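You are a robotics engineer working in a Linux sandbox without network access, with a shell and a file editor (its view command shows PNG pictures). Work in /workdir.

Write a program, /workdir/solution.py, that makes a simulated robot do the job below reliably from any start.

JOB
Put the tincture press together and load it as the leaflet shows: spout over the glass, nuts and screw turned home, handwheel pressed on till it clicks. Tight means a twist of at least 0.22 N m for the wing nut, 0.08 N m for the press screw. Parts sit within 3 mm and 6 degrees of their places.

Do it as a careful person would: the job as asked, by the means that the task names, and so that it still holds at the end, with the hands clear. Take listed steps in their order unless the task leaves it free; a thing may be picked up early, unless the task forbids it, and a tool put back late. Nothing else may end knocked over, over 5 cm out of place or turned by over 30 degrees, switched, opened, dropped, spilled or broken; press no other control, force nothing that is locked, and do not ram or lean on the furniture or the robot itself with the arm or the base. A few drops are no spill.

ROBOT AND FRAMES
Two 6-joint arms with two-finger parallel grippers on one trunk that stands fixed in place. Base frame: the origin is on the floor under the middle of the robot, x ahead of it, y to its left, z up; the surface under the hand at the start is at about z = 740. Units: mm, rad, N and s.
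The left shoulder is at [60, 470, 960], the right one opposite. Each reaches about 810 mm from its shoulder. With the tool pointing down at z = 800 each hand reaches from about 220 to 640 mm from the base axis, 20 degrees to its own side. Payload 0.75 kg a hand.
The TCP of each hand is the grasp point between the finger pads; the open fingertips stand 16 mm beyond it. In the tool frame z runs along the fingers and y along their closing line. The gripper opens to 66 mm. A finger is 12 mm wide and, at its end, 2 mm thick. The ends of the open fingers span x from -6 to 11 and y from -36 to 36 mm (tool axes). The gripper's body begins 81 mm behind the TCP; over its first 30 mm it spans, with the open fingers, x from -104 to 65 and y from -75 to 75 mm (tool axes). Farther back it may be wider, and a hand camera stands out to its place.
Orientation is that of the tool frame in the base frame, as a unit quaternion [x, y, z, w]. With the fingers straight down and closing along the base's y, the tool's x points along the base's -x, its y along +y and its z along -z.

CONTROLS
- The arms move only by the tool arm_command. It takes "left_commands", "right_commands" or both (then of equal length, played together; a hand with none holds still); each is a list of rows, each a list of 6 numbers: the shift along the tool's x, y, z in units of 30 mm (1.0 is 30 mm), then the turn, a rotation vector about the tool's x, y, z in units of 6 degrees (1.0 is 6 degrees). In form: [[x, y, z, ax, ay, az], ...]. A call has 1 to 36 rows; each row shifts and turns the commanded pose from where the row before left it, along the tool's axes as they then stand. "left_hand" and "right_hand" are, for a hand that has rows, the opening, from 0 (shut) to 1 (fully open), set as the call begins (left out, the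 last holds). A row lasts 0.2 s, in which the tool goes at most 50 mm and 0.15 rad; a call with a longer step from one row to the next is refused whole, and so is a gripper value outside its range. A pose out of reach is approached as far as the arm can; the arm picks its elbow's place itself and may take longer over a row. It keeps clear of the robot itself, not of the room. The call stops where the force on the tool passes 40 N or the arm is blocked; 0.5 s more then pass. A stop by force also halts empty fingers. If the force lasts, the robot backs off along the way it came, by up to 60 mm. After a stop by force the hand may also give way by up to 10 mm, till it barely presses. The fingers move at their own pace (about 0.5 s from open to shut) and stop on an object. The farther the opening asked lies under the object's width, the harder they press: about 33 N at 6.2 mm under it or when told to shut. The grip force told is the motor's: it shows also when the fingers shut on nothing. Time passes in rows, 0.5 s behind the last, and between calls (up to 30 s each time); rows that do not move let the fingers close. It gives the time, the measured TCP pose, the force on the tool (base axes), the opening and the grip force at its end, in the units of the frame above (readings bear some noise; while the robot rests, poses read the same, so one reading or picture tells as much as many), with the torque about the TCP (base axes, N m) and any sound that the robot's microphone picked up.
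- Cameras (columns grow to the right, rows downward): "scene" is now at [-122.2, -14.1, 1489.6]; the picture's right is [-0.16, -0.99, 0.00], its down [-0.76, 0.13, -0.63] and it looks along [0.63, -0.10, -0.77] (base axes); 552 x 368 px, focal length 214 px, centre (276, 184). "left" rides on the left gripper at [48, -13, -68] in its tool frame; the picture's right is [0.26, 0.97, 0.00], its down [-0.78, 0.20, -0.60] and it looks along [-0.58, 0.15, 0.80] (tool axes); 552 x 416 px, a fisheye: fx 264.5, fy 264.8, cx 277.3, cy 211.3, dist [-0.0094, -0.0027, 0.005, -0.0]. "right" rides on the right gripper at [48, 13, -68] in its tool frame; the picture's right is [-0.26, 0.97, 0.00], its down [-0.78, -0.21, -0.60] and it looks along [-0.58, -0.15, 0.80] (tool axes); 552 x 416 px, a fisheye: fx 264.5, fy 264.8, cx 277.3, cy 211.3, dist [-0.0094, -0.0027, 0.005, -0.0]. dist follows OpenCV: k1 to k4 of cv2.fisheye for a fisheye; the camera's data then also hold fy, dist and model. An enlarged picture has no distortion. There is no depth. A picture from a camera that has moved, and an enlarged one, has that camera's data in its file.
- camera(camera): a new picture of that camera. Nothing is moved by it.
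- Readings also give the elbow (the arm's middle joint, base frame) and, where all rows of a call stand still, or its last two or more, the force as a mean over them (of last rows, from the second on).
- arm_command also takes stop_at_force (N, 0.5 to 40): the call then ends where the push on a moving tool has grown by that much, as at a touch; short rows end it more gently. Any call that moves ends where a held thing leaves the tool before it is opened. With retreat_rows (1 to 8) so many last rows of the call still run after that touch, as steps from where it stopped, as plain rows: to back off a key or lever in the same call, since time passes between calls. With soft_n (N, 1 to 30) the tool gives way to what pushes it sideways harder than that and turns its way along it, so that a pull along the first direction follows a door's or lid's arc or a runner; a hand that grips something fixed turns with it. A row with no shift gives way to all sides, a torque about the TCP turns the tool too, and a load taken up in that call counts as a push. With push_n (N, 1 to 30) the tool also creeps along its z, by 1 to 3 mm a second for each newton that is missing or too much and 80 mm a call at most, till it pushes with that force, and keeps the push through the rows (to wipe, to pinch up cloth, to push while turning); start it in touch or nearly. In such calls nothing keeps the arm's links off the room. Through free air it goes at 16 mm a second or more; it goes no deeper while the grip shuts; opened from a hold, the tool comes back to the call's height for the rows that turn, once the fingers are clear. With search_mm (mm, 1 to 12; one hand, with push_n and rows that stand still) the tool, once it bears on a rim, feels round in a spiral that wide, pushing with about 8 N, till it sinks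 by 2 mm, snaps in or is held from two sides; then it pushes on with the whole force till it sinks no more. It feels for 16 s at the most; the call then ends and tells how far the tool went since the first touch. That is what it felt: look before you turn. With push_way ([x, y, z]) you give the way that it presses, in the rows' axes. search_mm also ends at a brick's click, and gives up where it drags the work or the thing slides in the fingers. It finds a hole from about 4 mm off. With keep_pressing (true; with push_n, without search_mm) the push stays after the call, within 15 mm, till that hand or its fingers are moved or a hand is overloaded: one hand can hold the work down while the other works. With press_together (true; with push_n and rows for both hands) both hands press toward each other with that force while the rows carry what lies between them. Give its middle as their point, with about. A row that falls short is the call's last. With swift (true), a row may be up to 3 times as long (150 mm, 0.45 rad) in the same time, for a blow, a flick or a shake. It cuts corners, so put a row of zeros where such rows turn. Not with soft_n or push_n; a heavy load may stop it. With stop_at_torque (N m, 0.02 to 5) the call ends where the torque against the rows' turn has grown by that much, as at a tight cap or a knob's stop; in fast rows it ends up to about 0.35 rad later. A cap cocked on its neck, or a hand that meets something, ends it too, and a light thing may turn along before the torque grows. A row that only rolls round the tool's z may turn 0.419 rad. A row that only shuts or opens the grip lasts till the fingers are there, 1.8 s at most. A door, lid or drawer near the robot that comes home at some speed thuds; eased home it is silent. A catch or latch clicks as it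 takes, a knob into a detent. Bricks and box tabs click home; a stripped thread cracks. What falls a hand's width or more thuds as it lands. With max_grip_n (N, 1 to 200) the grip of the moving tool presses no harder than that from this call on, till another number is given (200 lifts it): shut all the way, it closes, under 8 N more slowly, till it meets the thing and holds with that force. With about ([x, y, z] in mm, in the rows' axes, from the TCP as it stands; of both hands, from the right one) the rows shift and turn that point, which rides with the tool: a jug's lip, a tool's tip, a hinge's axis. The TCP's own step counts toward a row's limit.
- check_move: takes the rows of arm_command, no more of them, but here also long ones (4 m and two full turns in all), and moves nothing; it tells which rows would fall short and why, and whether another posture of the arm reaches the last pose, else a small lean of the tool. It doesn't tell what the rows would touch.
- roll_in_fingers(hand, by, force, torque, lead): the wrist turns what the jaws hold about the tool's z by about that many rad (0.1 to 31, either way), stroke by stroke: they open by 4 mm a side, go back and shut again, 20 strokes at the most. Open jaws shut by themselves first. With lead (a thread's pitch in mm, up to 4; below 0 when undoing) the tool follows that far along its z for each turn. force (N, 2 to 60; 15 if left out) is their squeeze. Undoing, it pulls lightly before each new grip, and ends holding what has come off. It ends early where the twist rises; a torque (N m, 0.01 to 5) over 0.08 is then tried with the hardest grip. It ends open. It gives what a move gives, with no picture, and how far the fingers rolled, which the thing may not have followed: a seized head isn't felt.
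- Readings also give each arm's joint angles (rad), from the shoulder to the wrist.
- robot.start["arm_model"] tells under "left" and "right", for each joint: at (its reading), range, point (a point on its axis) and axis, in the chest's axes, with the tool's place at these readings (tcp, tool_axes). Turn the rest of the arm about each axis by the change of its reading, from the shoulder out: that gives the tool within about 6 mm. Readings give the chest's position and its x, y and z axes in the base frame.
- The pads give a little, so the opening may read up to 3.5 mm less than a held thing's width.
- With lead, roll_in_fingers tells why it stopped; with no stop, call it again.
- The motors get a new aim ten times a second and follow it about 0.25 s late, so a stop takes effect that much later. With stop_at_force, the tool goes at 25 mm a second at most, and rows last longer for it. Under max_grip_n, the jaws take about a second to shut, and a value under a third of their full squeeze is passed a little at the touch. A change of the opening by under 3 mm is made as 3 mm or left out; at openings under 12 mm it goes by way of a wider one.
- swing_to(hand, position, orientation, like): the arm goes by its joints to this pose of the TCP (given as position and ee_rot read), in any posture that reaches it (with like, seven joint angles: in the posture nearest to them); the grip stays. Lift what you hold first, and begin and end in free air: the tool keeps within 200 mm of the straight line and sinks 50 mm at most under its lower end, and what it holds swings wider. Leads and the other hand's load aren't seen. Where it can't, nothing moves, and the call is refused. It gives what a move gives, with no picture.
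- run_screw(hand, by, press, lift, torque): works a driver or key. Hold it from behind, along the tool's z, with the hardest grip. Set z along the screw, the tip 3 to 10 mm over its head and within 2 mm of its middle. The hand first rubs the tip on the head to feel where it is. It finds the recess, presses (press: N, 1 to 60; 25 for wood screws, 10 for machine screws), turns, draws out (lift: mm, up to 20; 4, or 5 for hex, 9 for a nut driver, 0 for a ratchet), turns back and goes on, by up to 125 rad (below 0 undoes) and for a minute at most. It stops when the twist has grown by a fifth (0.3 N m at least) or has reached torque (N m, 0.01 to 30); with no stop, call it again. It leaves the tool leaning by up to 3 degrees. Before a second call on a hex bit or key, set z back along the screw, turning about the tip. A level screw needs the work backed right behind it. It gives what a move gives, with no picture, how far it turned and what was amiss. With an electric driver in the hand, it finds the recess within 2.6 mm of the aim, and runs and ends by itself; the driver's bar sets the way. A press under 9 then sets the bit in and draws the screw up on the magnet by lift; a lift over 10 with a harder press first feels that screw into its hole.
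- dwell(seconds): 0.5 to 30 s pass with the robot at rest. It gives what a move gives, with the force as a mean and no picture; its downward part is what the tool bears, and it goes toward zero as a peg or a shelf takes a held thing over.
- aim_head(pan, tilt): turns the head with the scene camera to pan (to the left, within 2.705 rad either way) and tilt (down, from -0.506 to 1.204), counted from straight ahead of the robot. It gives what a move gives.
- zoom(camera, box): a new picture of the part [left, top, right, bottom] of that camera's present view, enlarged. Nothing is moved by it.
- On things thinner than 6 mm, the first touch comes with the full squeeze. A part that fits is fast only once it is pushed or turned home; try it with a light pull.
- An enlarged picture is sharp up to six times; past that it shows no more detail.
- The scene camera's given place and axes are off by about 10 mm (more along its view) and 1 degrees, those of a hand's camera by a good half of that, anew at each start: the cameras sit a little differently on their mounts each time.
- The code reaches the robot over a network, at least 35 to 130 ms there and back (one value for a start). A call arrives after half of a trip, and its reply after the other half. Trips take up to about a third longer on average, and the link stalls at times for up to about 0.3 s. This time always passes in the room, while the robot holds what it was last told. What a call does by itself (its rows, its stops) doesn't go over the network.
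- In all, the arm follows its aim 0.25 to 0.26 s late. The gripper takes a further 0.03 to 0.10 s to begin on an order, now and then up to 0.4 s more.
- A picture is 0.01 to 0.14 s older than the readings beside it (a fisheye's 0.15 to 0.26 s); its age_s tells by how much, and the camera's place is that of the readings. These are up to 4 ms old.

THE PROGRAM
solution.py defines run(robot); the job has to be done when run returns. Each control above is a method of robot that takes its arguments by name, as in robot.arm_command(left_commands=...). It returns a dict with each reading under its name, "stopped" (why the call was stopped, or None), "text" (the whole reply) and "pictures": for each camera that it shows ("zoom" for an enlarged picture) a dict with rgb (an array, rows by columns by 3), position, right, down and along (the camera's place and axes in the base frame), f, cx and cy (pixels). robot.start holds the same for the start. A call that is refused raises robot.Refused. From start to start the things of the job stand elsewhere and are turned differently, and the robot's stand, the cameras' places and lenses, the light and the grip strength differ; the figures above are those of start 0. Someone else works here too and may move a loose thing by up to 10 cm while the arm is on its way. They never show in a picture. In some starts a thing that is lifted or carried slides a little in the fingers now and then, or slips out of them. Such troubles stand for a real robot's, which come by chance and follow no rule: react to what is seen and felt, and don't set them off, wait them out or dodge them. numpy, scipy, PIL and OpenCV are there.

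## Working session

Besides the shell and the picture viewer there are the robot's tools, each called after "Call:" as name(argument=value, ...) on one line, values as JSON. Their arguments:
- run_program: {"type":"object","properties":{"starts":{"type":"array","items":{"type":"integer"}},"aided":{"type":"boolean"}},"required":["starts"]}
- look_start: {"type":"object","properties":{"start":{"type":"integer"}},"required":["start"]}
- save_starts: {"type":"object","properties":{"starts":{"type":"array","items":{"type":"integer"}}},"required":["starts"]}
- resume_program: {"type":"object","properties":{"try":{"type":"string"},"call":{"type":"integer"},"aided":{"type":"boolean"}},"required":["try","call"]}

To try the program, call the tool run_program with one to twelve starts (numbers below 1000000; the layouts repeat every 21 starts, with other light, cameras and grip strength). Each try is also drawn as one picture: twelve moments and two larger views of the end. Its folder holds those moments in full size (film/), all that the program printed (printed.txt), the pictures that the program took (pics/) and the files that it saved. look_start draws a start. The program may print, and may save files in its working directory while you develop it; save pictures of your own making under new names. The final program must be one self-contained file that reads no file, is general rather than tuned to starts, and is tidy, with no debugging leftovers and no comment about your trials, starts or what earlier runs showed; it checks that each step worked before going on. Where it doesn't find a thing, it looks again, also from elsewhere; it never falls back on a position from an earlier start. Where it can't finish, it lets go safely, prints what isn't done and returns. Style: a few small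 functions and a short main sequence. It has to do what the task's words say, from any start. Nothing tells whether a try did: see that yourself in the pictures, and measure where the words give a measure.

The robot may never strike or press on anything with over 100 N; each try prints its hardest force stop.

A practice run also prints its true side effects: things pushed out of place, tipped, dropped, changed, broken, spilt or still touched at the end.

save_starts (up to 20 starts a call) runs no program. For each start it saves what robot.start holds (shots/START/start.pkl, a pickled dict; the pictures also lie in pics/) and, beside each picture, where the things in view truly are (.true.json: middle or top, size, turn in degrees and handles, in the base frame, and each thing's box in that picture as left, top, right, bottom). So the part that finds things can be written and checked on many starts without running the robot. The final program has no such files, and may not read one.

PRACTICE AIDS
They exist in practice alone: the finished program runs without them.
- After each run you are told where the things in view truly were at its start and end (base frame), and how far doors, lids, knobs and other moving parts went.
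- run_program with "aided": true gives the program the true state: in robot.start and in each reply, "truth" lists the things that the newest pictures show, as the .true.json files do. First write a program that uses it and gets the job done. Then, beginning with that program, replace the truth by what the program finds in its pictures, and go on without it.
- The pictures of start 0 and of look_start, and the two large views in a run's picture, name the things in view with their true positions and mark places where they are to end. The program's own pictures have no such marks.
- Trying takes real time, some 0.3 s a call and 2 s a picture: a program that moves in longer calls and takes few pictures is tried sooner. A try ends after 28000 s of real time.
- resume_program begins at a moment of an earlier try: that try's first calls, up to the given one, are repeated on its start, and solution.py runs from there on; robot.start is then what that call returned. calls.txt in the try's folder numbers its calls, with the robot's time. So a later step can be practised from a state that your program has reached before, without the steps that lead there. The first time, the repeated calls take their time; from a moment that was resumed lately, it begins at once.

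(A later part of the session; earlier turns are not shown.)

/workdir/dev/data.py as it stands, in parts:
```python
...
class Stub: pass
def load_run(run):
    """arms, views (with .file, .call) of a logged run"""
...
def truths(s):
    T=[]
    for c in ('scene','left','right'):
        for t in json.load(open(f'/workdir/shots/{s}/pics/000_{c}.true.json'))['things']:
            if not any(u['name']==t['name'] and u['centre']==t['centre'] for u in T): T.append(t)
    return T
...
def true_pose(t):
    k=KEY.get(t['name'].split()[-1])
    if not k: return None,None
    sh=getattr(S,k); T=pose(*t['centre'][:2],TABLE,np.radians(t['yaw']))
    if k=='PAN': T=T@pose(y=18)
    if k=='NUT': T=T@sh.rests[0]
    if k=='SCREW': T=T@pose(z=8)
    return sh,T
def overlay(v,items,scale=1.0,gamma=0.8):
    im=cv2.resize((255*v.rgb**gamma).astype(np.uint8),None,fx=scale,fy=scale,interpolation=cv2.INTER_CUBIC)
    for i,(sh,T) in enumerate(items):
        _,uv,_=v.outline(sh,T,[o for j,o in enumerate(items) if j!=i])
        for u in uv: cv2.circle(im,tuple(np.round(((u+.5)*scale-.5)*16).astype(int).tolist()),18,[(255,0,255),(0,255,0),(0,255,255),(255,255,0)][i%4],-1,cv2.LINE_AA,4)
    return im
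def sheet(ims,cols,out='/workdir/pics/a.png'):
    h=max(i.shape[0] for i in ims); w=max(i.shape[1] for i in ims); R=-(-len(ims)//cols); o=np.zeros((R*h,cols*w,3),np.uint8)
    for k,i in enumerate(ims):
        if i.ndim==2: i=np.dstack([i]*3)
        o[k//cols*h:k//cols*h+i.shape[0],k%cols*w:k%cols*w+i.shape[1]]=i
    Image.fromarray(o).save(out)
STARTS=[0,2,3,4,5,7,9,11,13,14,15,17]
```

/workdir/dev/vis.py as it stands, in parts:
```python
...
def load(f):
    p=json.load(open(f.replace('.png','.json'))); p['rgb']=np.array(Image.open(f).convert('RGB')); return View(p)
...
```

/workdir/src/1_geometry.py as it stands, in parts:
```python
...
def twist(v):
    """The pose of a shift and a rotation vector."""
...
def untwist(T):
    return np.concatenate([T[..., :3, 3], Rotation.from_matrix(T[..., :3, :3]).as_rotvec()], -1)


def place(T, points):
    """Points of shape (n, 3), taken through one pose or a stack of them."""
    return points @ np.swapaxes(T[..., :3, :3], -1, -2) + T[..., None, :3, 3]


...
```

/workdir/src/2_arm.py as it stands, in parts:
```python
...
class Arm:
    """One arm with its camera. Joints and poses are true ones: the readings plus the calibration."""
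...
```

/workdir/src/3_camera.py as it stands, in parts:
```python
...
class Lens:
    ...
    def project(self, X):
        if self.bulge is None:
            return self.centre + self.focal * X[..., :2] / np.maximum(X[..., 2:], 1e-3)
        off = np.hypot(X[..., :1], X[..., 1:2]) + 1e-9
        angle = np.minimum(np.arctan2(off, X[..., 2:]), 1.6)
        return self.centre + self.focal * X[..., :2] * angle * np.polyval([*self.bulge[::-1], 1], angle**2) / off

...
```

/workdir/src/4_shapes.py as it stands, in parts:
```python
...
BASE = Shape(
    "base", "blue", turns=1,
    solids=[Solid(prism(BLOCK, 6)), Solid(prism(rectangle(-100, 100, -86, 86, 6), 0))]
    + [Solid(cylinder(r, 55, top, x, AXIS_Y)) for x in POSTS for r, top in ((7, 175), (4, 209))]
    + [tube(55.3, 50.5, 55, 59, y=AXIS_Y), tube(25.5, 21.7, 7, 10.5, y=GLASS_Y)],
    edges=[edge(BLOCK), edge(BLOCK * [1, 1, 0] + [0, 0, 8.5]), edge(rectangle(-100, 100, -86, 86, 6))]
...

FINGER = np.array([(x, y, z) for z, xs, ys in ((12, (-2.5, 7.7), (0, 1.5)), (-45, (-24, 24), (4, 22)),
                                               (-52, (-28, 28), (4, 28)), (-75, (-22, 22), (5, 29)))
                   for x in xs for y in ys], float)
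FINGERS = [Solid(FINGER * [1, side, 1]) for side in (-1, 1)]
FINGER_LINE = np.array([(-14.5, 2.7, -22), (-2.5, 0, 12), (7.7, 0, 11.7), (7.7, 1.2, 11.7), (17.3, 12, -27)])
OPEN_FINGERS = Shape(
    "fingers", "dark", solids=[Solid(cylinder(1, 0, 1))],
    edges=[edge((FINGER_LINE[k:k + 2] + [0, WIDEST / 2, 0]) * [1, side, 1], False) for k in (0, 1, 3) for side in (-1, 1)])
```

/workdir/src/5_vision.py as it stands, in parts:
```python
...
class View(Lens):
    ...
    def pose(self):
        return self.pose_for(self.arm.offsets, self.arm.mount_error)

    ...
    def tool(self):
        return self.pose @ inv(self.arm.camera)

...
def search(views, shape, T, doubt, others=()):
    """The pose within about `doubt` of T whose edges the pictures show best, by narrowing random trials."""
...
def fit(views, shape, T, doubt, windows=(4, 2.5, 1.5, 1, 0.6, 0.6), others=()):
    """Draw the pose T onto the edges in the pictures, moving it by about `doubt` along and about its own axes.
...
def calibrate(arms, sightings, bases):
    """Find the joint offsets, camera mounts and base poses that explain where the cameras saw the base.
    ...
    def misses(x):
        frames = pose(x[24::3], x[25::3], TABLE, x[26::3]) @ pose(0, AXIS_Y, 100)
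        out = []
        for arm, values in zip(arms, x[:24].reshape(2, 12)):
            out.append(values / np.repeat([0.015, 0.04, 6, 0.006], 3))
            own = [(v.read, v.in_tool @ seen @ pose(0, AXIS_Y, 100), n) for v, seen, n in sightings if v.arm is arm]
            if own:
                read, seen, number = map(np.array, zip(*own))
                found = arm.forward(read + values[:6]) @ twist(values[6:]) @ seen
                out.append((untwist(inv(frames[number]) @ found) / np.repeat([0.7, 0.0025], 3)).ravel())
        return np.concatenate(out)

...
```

```bash
cd /workdir && cat dev/harness.py dev/data.py dev/x1.py dev/t2.py dev/t4.py dev/dims.py dev/fake.py
```

```text
# ================================================================ development harness
import pickle, time, os, sys
from PIL import Image
np.set_printoptions(precision=2, suppress=True, linewidth=220)
class Logged:
    def __init__(s, robot):
        s.r = robot; s.start = robot.start; s.Refused = robot.Refused; s.log = [('start', {}, s.slim(robot.start))]; s.truth = {}; s.note(robot.start)
    def slim(s, out):
        return {k: (v if k != 'pictures' else {c: {a: b for a, b in p.items() if a != 'rgb'} for c, p in v.items()}) for k, v in out.items()}
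    def note(s, out):
        for t in out.get('truth') or []: s.truth[t['name']] = t
    def __getattr__(s, name):
        def call(**kw):
            out = getattr(s.r, name)(**kw); s.log.append((name, kw, s.slim(out))); s.note(out); return out
        return call
    def save(s): pickle.dump(s.log, open('log.pkl', 'wb'))
import sys, pickle, json, glob, os, time
sys.path.insert(0,'/workdir')
import numpy as np, cv2
from PIL import Image
import types
S=types.ModuleType('S'); sys.modules['S']=S
exec(compile(''.join(open(f).read() for f in sorted(glob.glob('/workdir/src/*.py'))),'S','exec'),S.__dict__)
from S import *
np.set_printoptions(precision=2, suppress=True, linewidth=220)
def picture(f):
    p=json.load(open(f.replace('.png','.json'))); p['rgb']=np.array(Image.open(f).convert('RGB')); return p
class Stub: pass
def load_run(run):
    """arms, views (with .file, .call) of a logged run"""
    log=pickle.load(open(run+'/log.pkl','rb')); r=Stub()
    if log[0][0]=='start': r.start=dict(log[0][2]); log=log[1:]
    else: r.start=pickle.load(open('/workdir/shots/%s/start.pkl'%run.split('start')[-1],'rb'))
    r.start['pictures']={h:picture(f'{run}/pics/000_{h}.png') for h in ('left','right')}
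    arms={h:Arm(r,h) for h in ('left','right')}
    files=[f for f in sorted(glob.glob(run+'/pics/*.png')) if '/000_' not in f]; views=[]; k=0
    for i,(name,kw,out) in enumerate(log):
        if 'left_position' in out:
            for a in arms.values(): a.take(out)
        if name in('camera','zoom'):
            if kw['camera']!='scene':
                v=View(arms[kw['camera']],picture(files[k])); v.file=files[k]; v.call=i+1; v.truth=out.get('truth'); views.append(v)
            k+=1
    return arms,views,log
def truths(s):
    T=[]
    for c in ('scene','left','right'):
        for t in json.load(open(f'/workdir/shots/{s}/pics/000_{c}.true.json'))['things']:
            if not any(u['name']==t['name'] and u['centre']==t['centre'] for u in T): T.append(t)
    return T
KEY={'base':'BASE','glass':'GLASS','pan':'PAN','disc':'DISC','sleeve':'SLEEVE','bundle':'BUNDLE','plate':'PLATE','crossbar':'BAR','nut':'NUT','screw':'SCREW','handwheel':'WHEEL','holder':'HOLDER'}
def true_pose(t):
    k=KEY.get(t['name'].split()[-1])
    if not k: return None,None
    sh=getattr(S,k); T=pose(*t['centre'][:2],TABLE,np.radians(t['yaw']))
    if k=='PAN': T=T@pose(y=18)
    if k=='NUT': T=T@sh.rests[0]
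    if k=='SCREW': T=T@pose(z=8)
    return sh,T
def overlay(v,items,scale=1.0,gamma=0.8):
    im=cv2.resize((255*v.rgb**gamma).astype(np.uint8),None,fx=scale,fy=scale,interpolation=cv2.INTER_CUBIC)
    for i,(sh,T) in enumerate(items):
        _,uv,_=v.outline(sh,T,[o for j,o in enumerate(items) if j!=i])
        for u in uv: cv2.circle(im,tuple(np.round(((u+.5)*scale-.5)*16).astype(int).tolist()),18,[(255,0,255),(0,255,0),(0,255,255),(255,255,0)][i%4],-1,cv2.LINE_AA,4)
    return im
def sheet(ims,cols,out='/workdir/pics/a.png'):
    h=max(i.shape[0] for i in ims); w=max(i.shape[1] for i in ims); R=-(-len(ims)//cols); o=np.zeros((R*h,cols*w,3),np.uint8)
    for k,i in enumerate(ims):
        if i.ndim==2: i=np.dstack([i]*3)
        o[k//cols*h:k//cols*h+i.shape[0],k%cols*w:k%cols*w+i.shape[1]]=i
    Image.fromarray(o).save(out)
STARTS=[0,2,3,4,5,7,9,11,13,14,15,17]
def vantage(arm, point, used, far=(300, 460), steep=0.75, off=0.3):
    n = 6000
    cam = pose(*point, RANDOM.uniform(-PI, PI, n), PI - steep * np.sqrt(RANDOM.random(n))) @ pose(z=-RANDOM.uniform(*far, n), yaw=RANDOM.uniform(-PI, PI, n)) @ pose(pitch=RANDOM.uniform(-off, off, n), roll=RANDOM.uniform(-off - 0.15, off - 0.25, n))
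    tool = cam @ inv(arm.camera); q = arm.inverse(tool)
    P = place(tool, np.array([[0, 36, 16], [0, -36, 16], [-116, 25, -100], [-116, -25, -100], [0, 80, -75], [0, -80, -75], [66, 0, -73]]))
    ok = arm.allows(q, 0.05) & (P[..., 2].min(1) > TABLE + 290) & (abs(P[..., 1]).max(1) < 620) & (P[..., 0].min(1) > 130) & (np.hypot(P[..., 0] - 60, abs(P[..., 1]) - 470).min(1) > 150)
    q = q[ok]; cam = cam[ok]
    if used: score = np.min([norm((q - u) * [1, 1, 1, 1.5, 1.5, 0.5], axis=1) for u in used], 0) - norm(cam[:, :3, 3] - point, axis=1) / 300
    else: score = -norm(cam[:, :2, 3] - point[:2], axis=1) - 0.5 * cam[:, 2, 3] - 20 * abs(q - arm.joints).max(1) + 400 * -cam[:, 2, 2]
    print(arm.name, point, ok.sum(), q[score.argmax()], cam[score.argmax(), :3, 3])
    return q[score.argmax()]
def zoom(arm, pts):
    uv = arm.lens.project(place(inv(arm.tool @ arm.camera), pts)); lo, hi = uv.min(0), uv.max(0); c = (lo + hi) / 2; w = min((hi - lo).max() / 2 + 22, 207)
    c = np.clip(c, w, arm.lens.size - w)
    return arm.robot.zoom(camera=arm.name, box=[float(v) for v in np.r_[c - w, c + w]])
def run(robot):
    t0 = time.time(); robot = Logged(robot)
    arms = [Arm(robot, n) for n in ('left', 'right')]
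    b = robot.truth['tincture press base']; B = pose(*b['centre'][:2], TABLE, np.radians(b['yaw']))
    box = place(B, np.c_[tuple(mesh([-100, 100], [-86, 86], [0]))].tolist() + [[75, 27, 209], [-75, 27, 209]])
    home = lambda a: a.inverse(pose(290, -430 * a.side, 1070, 0, PI))
    def go(a, q):
        z = min(a.forward(np.linspace(a.joints, q, 20))[:, 2, 3]); path = [q]
        if z < 1035: path = [(a.joints + q) / 2 - np.array([0, (1060 - z) / 400, 0, 0, 0, 0]), q]
        a.follow(path); a.follow([q]) if abs(a.joints - q).max() > 0.03 else 0
    for a in arms: go(a, home(a))
    for a in arms:
        for x, y in ((300, 480), (520, 420), (560, 120), (300, 130)):
            go(a, vantage(a, np.array([x, -a.side * y, TABLE]), [], (340, 480), 0.6, 0.15)); robot.camera(camera=a.name)
        used = [a.joints]
        for i in range(5):
            used.append(vantage(a, B[:3, 3] + [0, 0, 80], used, (300, 520), 0.95)); go(a, used[-1]); zoom(a, box)
        go(a, home(a))
    robot.camera(camera='scene')
    robot.save(); print('real', time.time() - t0)
from data import *
out={}
for s in STARTS:
    t0=time.time(); arms,views,log=load_run(f'/workdir/runs/014_start{s}'); arms=list(arms.values())
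    B=[true_pose(t)[1] for t in truths(s) if 'base' in t['name']][0]; bases=[B]
    Z=[v for v in views if v.bulge is None]
    for rnd in range(2):
        sg=[];sups=[]
        for v in Z:
            T=search([v],BASE,bases[0],np.array([18,18,12,.035,.035,.05])/(1+3*rnd))
            T,sup=fit([v],BASE,T,[20,20,20,.05,.05,.05],(3,3,2,1.5,1,1,1)); sups.append(sup)
            if sup>0.65: sg.append((v,inv(v.pose)@T,0))
        calibrate(arms,sg,bases)
    r=np.array([untwist(inv(bases[0]@pose(0,27,100))@v.pose@c@pose(0,27,100)) for v,c,_ in sg])*[1,1,1,57.3,57.3,57.3]
    print(s,len(sg),'min%.2f'%min(sups),'base err',untwist(inv(B)@bases[0])[[0,1,5]]*[1,1,57.3],'rms',r.std(0),'%.0fs'%(time.time()-t0))
    for a in arms: print('   ',np.degrees(a.offsets),a.mount_error[:3],np.degrees(a.mount_error[3:]))
    out[s]=[(a.offsets,a.mount_error) for a in arms],bases[0]
pickle.dump(out,open('cal14.pkl','wb'))
from data import *
cal=pickle.load(open('cal14.pkl','rb')); ims=[]; res={}
for s in STARTS:
    arms,views,log=load_run(f'/workdir/runs/014_start{s}')
    for a,(o,m) in zip(arms.values(),cal[s][0]):
        a.mount_error=np.r_[0,0,0,m[3:]]; line=[]
        for v in [v for v in views if v.arm is a and v.bulge is not None]:
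            T=search([v],OPEN_FINGERS,v.tool,[6,4,7,0,0,0]); T,sup=fit([v],OPEN_FINGERS,T,[5,5,5,0,0,0],(1.5,1,.6,.6))
            line.append(np.r_[-(inv(v.tool)@T)[:3,3],sup])
        line=np.array(line); res[s,a.name]=np.median(line,0)[:3]
        print(s,a.name,'gap',v.gap,'fingers',np.median(line,0),'spread',np.ptp(line,axis=0),'base',m[:3],'given',a.mount[:3,3])
        if len(ims)<4: ims.append(overlay(v,[(OPEN_FINGERS,T)],1.4))
sheet(ims,2); pickle.dump(res,open('fing14.pkl','wb'))
from data import *
from scipy.spatial import cKDTree
def groups(sh):
    E=sh.edges; d=norm(np.diff(E[:,:3],axis=0),axis=1); turn=np.sum(E[1:,3:6]*E[:-1,3:6],1)
    al=np.sum(np.diff(E[:,:3],axis=0)*(E[1:,3:6]+E[:-1,3:6]),1)/(d*norm(E[1:,3:6]+E[:-1,3:6],axis=1)+1e-9)
    return np.r_[0,np.cumsum((turn<0.6)|(al<0.985)|(d>16))]
def refine(sh,obs,doubt,window=1.2,prior=1.0,hard=None,minpx=2.5):
    G=groups(sh); ng=G.max()+1; tree=cKDTree(np.c_[sh.edges[:,:3]]); nr=len(sh.rounds); N=2*ng+nr
    x=np.zeros(N); obs=[list(o) for o in obs]; cnt=np.zeros(ng+nr); hit=np.zeros(ng+nr)
    for it,w in enumerate([window,window,window*.7,window*.5,window*.5]):
        A=np.eye(N)/prior**2; b=-x/prior**2; cnt[:]=0; hit[:]=0; keep=[]
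        for g in range(ng):
            for k in (0,1):
                if hard and hard(sh.edges[G==g],k): A[2*g+k,2*g+k]+=1e6
        for o in obs:
            v,T=o[:2]; P,uv,n=v.outline(sh,T,o[2] if len(o)>2 else ())
            if len(P)<8: continue
            d,i=tree.query(P); D=np.zeros((len(P),N,3)); gid=G[i].copy()
            for j in range(len(P)):
                if d[j]<1e-6:
                    t=sh.edges[i[j],3:6]
                    if abs(t[2])<0.01: D[j,2*gid[j]]=np.cross(t,[0,0,1]); D[j,2*gid[j]+1]=[0,0,1]
                    elif abs(t[2])<0.99 or sh.name=='wing nut': D[j,2*gid[j]]=np.cross(t,[0,1,0]); D[j,2*gid[j]+1]=[0,1,0]
                    else: D[j,2*gid[j]]=[1,0,0]; D[j,2*gid[j]+1]=[0,1,0]
                else:
                    k=np.argmin([abs(norm(P[j,:2]-r[3:])-r[0])+100*(not r[1]<=P[j,2]<=r[2]) for r in sh.rounds]); r=sh.rounds[k]
                    D[j,2*ng+k,:2]=(P[j,:2]-r[3:])/r[0]; gid[j]=ng+k
            C=inv(v.pose)@T; P=P+np.einsum('jnk,n->jk',D,x); uv=v.project(place(C,P))
            g3=np.stack([np.sum((v.project(place(C,P+1e-3*e))-uv)*n,1)/1e-3 for e in np.eye(3)],1)
            J=np.einsum('jnk,jk->jn',D,g3); K=(np.sum((v.project(place(C@twist(1e-4*np.eye(6)),P))-uv)*n,-1)/1e-4).T
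            reach=max(w*v.scale(T),minpx); off,ok=v.nearest_edges(uv,n,reach); W=ok/(1+(off/(.4*reach))**2)**2/(0.5*reach)**2
            np.add.at(cnt,gid,1); np.add.at(hit,gid,ok&(abs(off)<.4*reach))
            KK=inv(K.T*W@K+np.diag(1/(np.array(doubt)+1e-6)**2)); JK=J.T*W@K
            A+=J.T*W@J-JK@KK@JK.T; b+=J.T@(W*off)-JK@KK@(K.T@(W*off)); keep.append((o,KK,JK,K.T@(W*off)))
        dx=np.linalg.solve(A,b); x+=dx
        for o,KK,JK,r in keep: o[1]=o[1]@twist(KK@(r-JK.T@dx))
    sd=np.sqrt(np.diag(inv(A)))
    for g in range(ng):
        E=sh.edges[G==g]; m=E[:,:3].mean(0)
        if cnt[g]>3: print('%2d mid(%.1f %.1f %.1f) r%.1f t(%.1f %.1f %.1f) far%d n%d hit%.2f  dn %+.2f(%.2f) dz %+.2f(%.2f)'%(g,*m,norm(E[:,:3]-m,axis=1).max(),*E[:,3:6].mean(0),E[0,6],cnt[g],hit[g]/cnt[g],x[2*g],sd[2*g],x[2*g+1],sd[2*g+1]))
    for k,r in enumerate(sh.rounds): print('round',r,'hit%.2f dr %+.2f(%.2f)'%(hit[ng+k]/max(cnt[ng+k],1),x[2*ng+k],sd[2*ng+k]))
    return obs
if __name__=='__main__':
    F=pickle.load(open('basefits.pkl','rb')); obs=[]
    for s in STARTS:
        arms,views,log=load_run(f'/workdir/runs/014_start{s}')
        obs+=[(v,F[s,v.call][0]) for v in views if F.get((s,v.call),(0,0))[1]>0.77]
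    def hard(E,k):
        m=E[:,:3].mean(0); return (m[2]>208 and k==1) or (k==0 and abs(m[2]-8)<1 and (abs(m[0])>99 or abs(m[1])>85))
    refine(BASE,obs,[5,5,5,.01,.01,.01],2.0,1.0,hard)
import sys, pickle, json, numpy as np
sys.path.insert(0,'/workdir')
import solution as S
class Fake:
    class Refused(Exception): pass
    def __init__(s,n):
        s.start=pickle.load(open(f'/workdir/shots/{n}/start.pkl','rb')); s.start['truth']=json.load(open(f'/workdir/shots/{n}/pics/000_scene.true.json'))['things']
        s.state={k:v for k,v in s.start.items() if k!='pictures'}; s.A={h:S.Arm(s,h) for h in('left','right')}; s.T={h:a.tool for h,a in s.A.items()}; s.rows=0
    def arm_command(s,**kw):
        for h,a in s.A.items():
            for r in kw.get(h+'_commands',[]):
                v=np.array(r)*np.repeat([30,np.radians(6)],3); assert np.linalg.norm(v[:3])<=50 and np.linalg.norm(v[3:])<=0.15,v
                s.T[h]=s.T[h]@S.twist(v); s.rows+=1
            q=a.inverse(s.T[h]); s.state[h+'_joint angles']=list(np.insert(q,2,0))
        return dict(s.state,stopped=None)
    def camera(s,**k): return {}
    zoom=camera
if __name__=='__main__':
    import os; os.chdir('/tmp')
    for n in map(int,sys.argv[1:]):
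        f=Fake(n); S.run(f); print(f.rows)
```

View /workdir/start0/pics/000_scene.png

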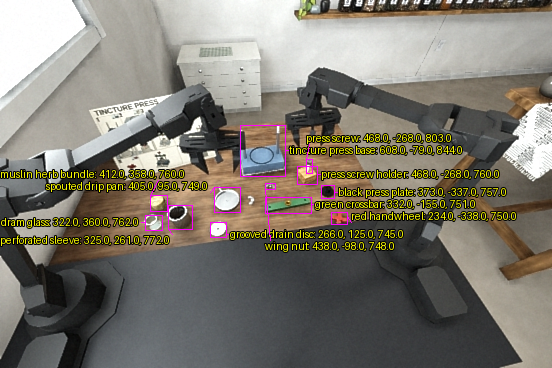

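```bash
cd /workdir && ls runs/014_start0/pics | head -50 && cat shots/0/pics/000_scene.true.json | head -c 2500 && cat runs/014_start0/printed.txt | tail -5; cat dev/mont.py 2>/dev/null || cat mont.py
```

```text
000_left.json
000_left.png
000_right.json
000_right.png
000_scene.json
000_scene.png
005_left.json
005_left.png
008_left.json
008_left.png
010_left.json
010_left.png
013_left.json
013_left.png
017_zoom.json
017_zoom.png
019_zoom.json
019_zoom.png
023_zoom.json
023_zoom.png
025_zoom.json
025_zoom.png
028_zoom.json
028_zoom.png
032_right.json
032_right.png
034_right.json
034_right.png
037_right.json
037_right.png
039_right.json
039_right.png
043_zoom.json
043_zoom.png
047_zoom.json
047_zoom.png
050_zoom.json
050_zoom.png
052_zoom.json
052_zoom.png
055_zoom.json
055_zoom.png
057_scene.json
057_scene.png
{"time_s": 0.0, "things": [{"name": "tincture press base", "centre": [608.0, -79.0, 844.0], "size": [200.0, 172.0, 209.0], "yaw": 93.0, "tilt": 0, "foot_top_z": [740.0, 949.0], "box": [240, 125, 285, 176]}, {"name": "dram glass", "centre": [322.0, 360.0, 762.0], "size": [42.0, 42.0, 44.0], "yaw": 3.0, "tilt": 0, "foot_top_z": [740.0, 784.0], "box": [145, 215, 162, 230]}, {"name": "spouted drip pan", "centre": [405.0, 95.0, 749.0], "size": [100.0, 136.0, 18.0], "yaw": 114.0, "tilt": 0, "foot_top_z": [740.0, 758.0], "box": [214, 187, 240, 212]}, {"name": "grooved drain disc", "centre": [266.0, 125.0, 745.0], "size": [58.0, 58.0, 10.0], "yaw": -76.0, "tilt": 0, "foot_top_z": [740.0, 750.0], "box": [210, 222, 226, 237]}, {"name": "perforated sleeve", "centre": [325.0, 261.0, 772.0], "size": [66.0, 66.0, 65.0], "yaw": -2.0, "tilt": 0, "foot_top_z": [740.0, 805.0], "box": [168, 205, 192, 229]}, {"name": "muslin herb bundle", "centre": [412.0, 358.0, 760.0], "size": [54.0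, 54.0, 40.0], "yaw": -26.0, "tilt": 0, "foot_top_z": [740.0, 780.0], "box": [150, 195, 167, 211]}, {"name": "black press plate", "centre": [373.0, -337.0, 757.0], "size": [58.0, 58.0, 34.0], "yaw": -75.0, "tilt": 0, "foot_top_z": [740.0, 774.0], "box": [321, 185, 334, 198]}, {"name": "green crossbar", "centre": [332.0, -155.0, 751.0], "size": [184.0, 30.0, 22.0], "yaw": 94.0, "tilt": 0, "foot_top_z": [740.0, 762.0], "box": [265, 197, 311, 213]}, {"name": "wing nut", "centre": [377.0, -9.0, 748.0], "size": [40.0, 17.0, 22.0], "yaw": -178.0, "tilt": 90, "foot_top_z": [740.0, 757.0]}, {"name": "wing nut", "centre": [438.0, -98.0, 748.0], "size": [40.0, 17.0, 22.0], "yaw": -107.0, "tilt": 90, "foot_top_z": [740.0, 757.0], "box": [265, 183, 275, 189]}, {"name": "press screw", "centre": [468.0, -268.0, 803.0], "size": [22.0, 25.0, 110.0], "yaw": -73.0, "tilt": 0, "foot_top_z": [748.0, 858.0], "box": [306, 159, 312, 173]}, {"name": "red handwheel", "centre": [234.0, -338.0, 750.0], "size": [58.0, 58.0, 20.0], "yaw": -23.0, "tilt": 0, "foot_top_z": [740.0, 760.0], "box": [331, 212, 347, 224]}, {"name": "press screw holder", "centre": [468.0, -268.0, 760.0], "size": [60.0, 60.0, 40.0], "yaw": -73.0, "tilt": 0, "foot_top_z": [740.0, 780.0], "box": [297, 166, 317, 184]}]}right [608. -79. 820.] 501 [ 0.41 -0.26  2.07  0.31  0.48 -2.16] [ 419.62 -346.02 1108.78]
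right [608. -79. 820.] 560 [ 1.09 -0.06  1.88 -0.87  0.68  2.61] [ 290.39  -82.28 1118.17]
right [608. -79. 820.] 548 [0.45 0.69 0.58 0.07 1.37 2.84] [ 623.4  -187.26 1148.9 ]
right [608. -79. 820.] 536 [-0.01  0.69  0.73  1.04  2.   -0.23] [ 502.47 -389.82 1137.4 ]
real 79.87823534011841
import sys
from PIL import Image, ImageDraw
def mont(files, out, cols=3, scale=1.0, label=True):
    ims=[Image.open(f).convert('RGB') for f in files]
    W=max(i.size[0] for i in ims); H=max(i.size[1] for i in ims)
    W=int(W*scale);H=int(H*scale)
    rows=(len(ims)+cols-1)//cols
    m=Image.new('RGB',(W*cols,H*rows))
    for j,im in enumerate(ims):
        im=im.resize((int(im.size[0]*scale),int(im.size[1]*scale)),Image.LANCZOS)
        if label: ImageDraw.Draw(im).text((3,3),files[j].split('/')[-1],fill=(255,255,0))
        m.paste(im,((j%cols)*W,(j//cols)*H))
    m.save(out)
if __name__=='__main__':
    mont(sys.argv[4:],sys.argv[1],int(sys.argv[2]),float(sys.argv[3]))
```

```bash
cd /workdir && R=runs/014_start0/pics; python3 mont.py pics/a.png 4 0.8 $R/005_left.png $R/008_left.png $R/010_left.png $R/013_left.png $R/032_right.png $R/034_right.png $R/037_right.png $R/039_right.png; R=runs/011_start6/pics; ls $R; python3 mont.py pics/b.png 4 0.8 $R/008_*.png $R/014_*.png $R/020_*.png $R/026_*.png $R/032_*.png $R/038_*.png $R/046_*.png $R/052_*.png $R/058_*.png $R/064_*.png runs/012_start6/pics/008_*.png runs/012_start6/pics/014_*.png
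```

```text
000_left.json
000_left.png
000_right.json
000_right.png
000_scene.json
000_scene.png
007_right.json
007_right.png
008_zoom.json
008_zoom.png
013_right.json
013_right.png
014_zoom.json
014_zoom.png
019_right.json
019_right.png
020_zoom.json
020_zoom.png
024_right.json
024_right.png
026_zoom.json
026_zoom.png
031_right.json
031_right.png
032_zoom.json
032_zoom.png
036_right.json
036_right.png
038_zoom.json
038_zoom.png
045_left.json
045_left.png
046_zoom.json
046_zoom.png
051_left.json
051_left.png
052_zoom.json
052_zoom.png
057_left.json
057_left.png
058_zoom.json
058_zoom.png
063_left.json
063_left.png
064_zoom.json
064_zoom.png
```

View /workdir/pics/a.png

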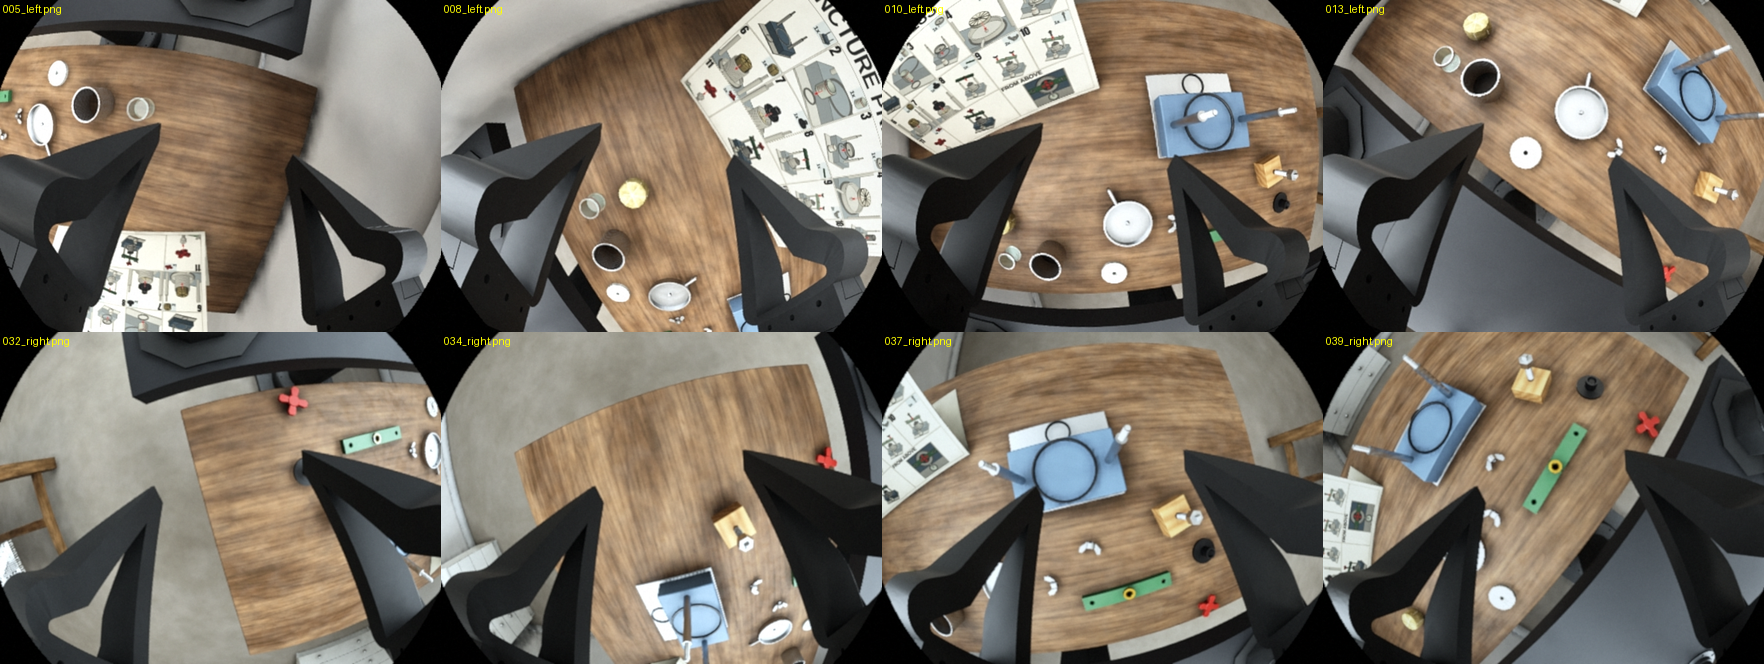

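View /workdir/pics/b.png

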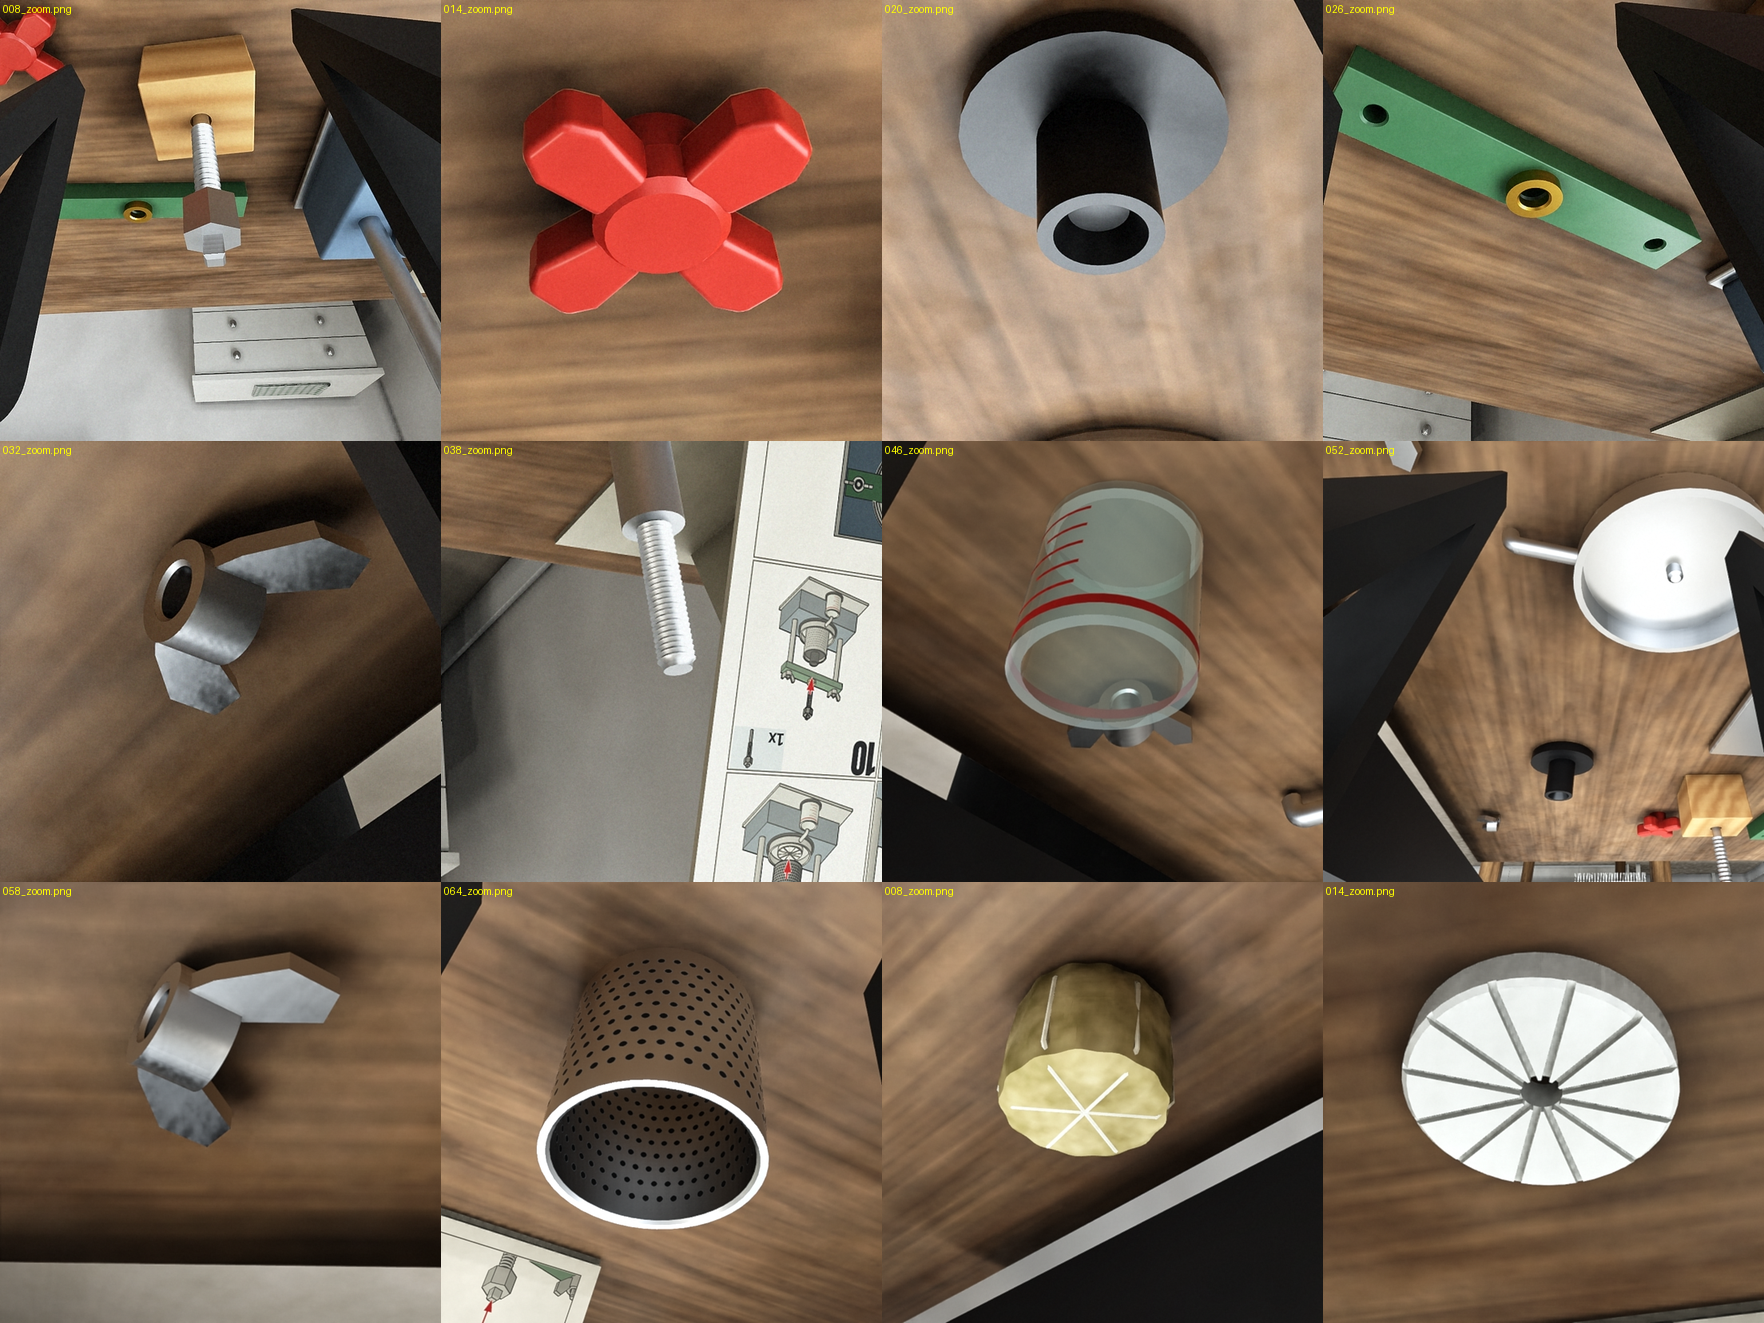

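```bash
cd /workdir && python3 - <<'E'
import re
p='src/4_shapes.py'; s=open(p).read()
s=s.replace('''FINGER = np.array([(x, y, z) for z, xs, ys in ((12, (-2.5, 7.7), (0, 1.5)), (-45, (-24, 24), (4, 22)),
                                               (-52, (-28, 28), (4, 28)), (-75, (-22, 22), (5, 29)))''','''FINGER = np.array([(x, y, z) for z, xs, ys in ((15.7, (-0.7, 9.5), (0, 1.5)), (-41, (-22, 26), (4, 22)),
                                               (-48, (-26, 30), (4, 28)), (-71, (-20, 24), (5, 29)))''')
s=s.replace("FINGER_LINE = np.array([(-14.5, 2.7, -22), (-2.5, 0, 12), (7.7, 0, 11.7), (7.7, 1.2, 11.7), (17.3, 12, -27)])","FINGER_LINE = np.array([(-12.7, 2.7, -18.3), (-0.7, 0, 15.7), (9.5, 0, 15.4), (9.5, 1.2, 15.4), (19.1, 12, -23.3)])")
open(p,'w').write(s)
p='src/5_vision.py'; s=open(p).read()
s=s.replace('''            out.append(values / np.repeat([0.015, 0.04, 6, 0.006], 3))
''','''            out.append(values / np.repeat([0.015, 0.04, 6, 0.006], 3))
            out.append((twist(values[6:]) @ arm.mount @ arm.fingers_seen)[:3, 3] / 0.3)
''')
open(p,'w').write(s)
E
cat > dev/t2.py <<'E'
from data import *
out={}
for s in STARTS:
    t0=time.time(); arms,views,log=load_run(f'/workdir/runs/014_start{s}'); arms=list(arms.values())
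    for a in arms:
        V=[v for v in views if v.arm is a and v.bulge is not None]; seen=[]
        for v in V:
            T=search([v],OPEN_FINGERS,v.tool,[6,4,7,0,0,0]); T,sup=fit([v],OPEN_FINGERS,T,[5,5,5,0,0,0],(1.5,1,.6,.6)); seen.append(inv(v.pose)@T)
        a.fingers_seen=np.median(seen,0); a.mount_error[:3]=-(a.mount@a.fingers_seen)[:3,3]
    B=[true_pose(t)[1] for t in truths(s) if 'base' in t['name']][0]; bases=[B]
    Z=[v for v in views if v.bulge is None]
    for rnd in range(2):
        sg=[];sups=[]
        for v in Z:
            T=search([v],BASE,bases[0],np.array([18,18,12,.035,.035,.05])/(1+3*rnd))
            T,sup=fit([v],BASE,T,[20,20,20,.05,.05,.05],(3,3,2,1.5,1,1,1)); sups.append(sup)
            if sup>0.65: sg.append((v,inv(v.pose)@T,0))
        calibrate(arms,sg,bases)
    r=np.array([untwist(inv(bases[0]@pose(0,27,100))@v.pose@c@pose(0,27,100)) for v,c,_ in sg])*[1,1,1,57.3,57.3,57.3]
    print(s,len(sg),'min%.2f'%min(sups),'base err',(bases[0]-B)[:2,3],'%.2f'%(57.3*untwist(inv(B)@bases[0])[5]),'rms',r.std(0),'%.0fs'%(time.time()-t0))
    out[s]=[(a.offsets,a.mount_error,a.fingers_seen) for a in arms],bases[0],[(v.call,c) for v,c,_ in sg]
pickle.dump(out,open('cal14.pkl','wb'))
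E
cd dev && python3 t2.py; cat cal6.py | tail -12
```

```text
0 10 min0.76 base err [ 3.91 -0.66] 0.24 rms [0.44 0.39 0.54 0.13 0.18 0.1 ] 9s
2 10 min0.79 base err [ 5.59 -8.17] -0.58 rms [0.48 0.28 0.39 0.22 0.15 0.08] 9s
3 10 min0.83 base err [3.72 2.78] 0.34 rms [0.34 0.36 0.59 0.19 0.15 0.1 ] 7s
4 10 min0.69 base err [-0.22  0.21] -0.33 rms [0.51 0.34 0.55 0.12 0.12 0.08] 8s
5 10 min0.79 base err [-1.28  4.77] 0.66 rms [1.62 0.83 0.54 0.23 0.27 0.14] 10s
7 10 min0.85 base err [8.92 2.63] 0.03 rms [0.47 0.46 0.46 0.3  0.14 0.1 ] 12s
9 10 min0.81 base err [-0.75 -0.96] -0.05 rms [0.43 0.38 0.29 0.17 0.23 0.1 ] 12s
11 10 min0.81 base err [-2.45  0.21] 0.58 rms [0.4  0.39 0.33 0.1  0.15 0.1 ] 12s
13 10 min0.85 base err [-4.57  0.64] 0.84 rms [0.55 0.45 0.94 0.17 0.08 0.13] 12s
14 10 min0.84 base err [-4.8  0.3] -0.35 rms [0.45 0.5  0.57 0.19 0.11 0.1 ] 13s
15 10 min0.85 base err [-0.9  -5.93] -0.06 rms [0.76 0.63 0.38 0.15 0.15 0.19] 13s
17 10 min0.83 base err [-4.09  3.  ] -0.06 rms [0.39 0.22 0.45 0.12 0.07 0.06] 12s
    R=[o for n,kw,o in log if n=='arm_command' and 'right_hand' in kw]
    ims=[]
    for f,r,ax in (('038',R[3],0),('027',R[1],1)):
        v=tv(f'../runs/012_start6/pics/{f}_zoom.png','left'); T=true_tool('right',rd(r,'right'))
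        A=np.eye(3)[ax]; ims.append(ortho(v,T@pose(R=np.array([A,[0,0,-1],np.cross(A,[0,0,-1])]).T),(-130,130),(-30,240),3))
    Image.fromarray(np.hstack(ims)).save('../pics/a.png')
    fs=[f for f in sorted(glob.glob('../runs/007_start6/pics/*t.png')) if '/000' not in f]
    ims=[]
    for i in (5,12,24):
        v=load(fs[i]); v.T=P7[i][3]
        for z in (740,900): ims.append(ortho(v,pose([0,0,z]),(50,400),(-400,500),0.75))
    Image.fromarray(np.hstack(ims)).save('../pics/b.png')
```

```bash
cd /workdir/dev && cat > t5.py <<'E'
from data import *
from dims import refine
CAL={'right':([0.35,0.1,0.04,-0.56,-1.35,4.45],[0.34,0.91,-4.9],[0.36,-0.23,0.04]),'left':([-1.29,0.04,-0.44,2.64,0.63,-1.55],[-2.85,3.53,-0.87],[-0.07,-0.25,0.03])}
def get(run):
    arms,views,log=load_run(f'/workdir/runs/{run}_start6')
    for h,a in arms.items(): a.offsets=np.radians(CAL[h][0]); a.mount_error=np.r_[CAL[h][1],np.radians(CAL[h][2])]
    return {int(os.path.basename(v.file)[:3]):v for v in views if v.bulge is None}
V={r:get(r) for r in ('005','011','012')}
L={'GLASS':[('005',7),('011',46)],'PAN':[('005',13),('011',52)],'DISC':[('005',19),('012',14)],'SLEEVE':[('005',25),('011',64)],'BUNDLE':[('005',31),('012',8)],
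   'PLATE':[('005',37),('011',20)],'BAR':[('005',43),('011',26)],'NUT':[('005',49),('005',55),('011',32),('011',58)],'SCREW':[('005',61),('011',8)],'WHEEL':[('005',66),('011',14)],'HOLDER':[('005',61),('011',8)]}
TR=[true_pose(t) for t in truths(6)]
ims=[]
for k in sys.argv[1:]:
    sh=getattr(S,k); obs=[]
    for r,n in L[k]:
        v=V[r][n]; C=[T for s,T in TR if s is sh]
        T=min(C,key=lambda T:norm(v.project(place(inv(v.pose),T[None,:3,3]))-276)); T0=T
        d=np.array([8,8,4,.02,.02,0.1*(sh.turns>0)])
        if k=='NUT': d=np.array([6,4,6,.1,.15,.2])
        T=search([v],sh,T,d); T,sup=fit([v],sh,T,d,(2,1.5,1,.6,.6))
        print(k,r,n,'sup %.2f'%sup,(T-T0)[:3,3],np.degrees(untwist(inv(T0)@T)[3:])); obs.append((v,T)); ims.append(overlay(v,[(sh,T)],0.85))
sheet(ims,4)
E
python3 t5.py GLASS PAN DISC SLEEVE BUNDLE PLATE; python3 - <<'E'
import sys; sys.path.insert(0,'/workdir/dev')
from data import *
for s in (0,2,7,13):
    r=Stub(); r.start=pickle.load(open(f'/workdir/shots/{s}/start.pkl','rb'))
    print(r.start['chest position'],[Arm(r,h).tool[:3,3]-r.start[h+'_position'] for h in('left','right')])
E
```

```text
[-0.0, -0.1, 960.1] [array([-0.1 , -0.11, -0.02]), array([-0.19,  0.23,  0.15])]
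[-0.0, 0.0, 960.1] [array([-0.35, -0.19, -0.09]), array([-0.  , -0.08,  0.13])]
[-0.2, -0.1, 960.0] [array([ 0.47, -0.33, -0.15]), array([-0.06,  0.45,  0.43])]
[-0.1, -0.0, 960.1] [array([-0.66, -0.29,  0.16]), array([0.02, 0.03, 0.01])]Traceback (most recent call last):
  File "/workdir/dev/t5.py", line 8, in <module>
    V={r:get(r) for r in ('005','011','012')}
         ~~~^^^
  File "/workdir/dev/t5.py", line 5, in get
    arms,views,log=load_run(f'/workdir/runs/{run}_start6')
                   ~~~~~~~~^^^^^^^^^^^^^^^^^^^^^^^^^^^^^^^
  File "/workdir/dev/data.py", line 15, in load_run
    log=pickle.load(open(run+'/log.pkl','rb')); r=Stub()
                    ~~~~^^^^^^^^^^^^^^^^^^^^^
FileNotFoundError: [Errno 2] No such file or directory: '/workdir/runs/011_start6/log.pkl'
```

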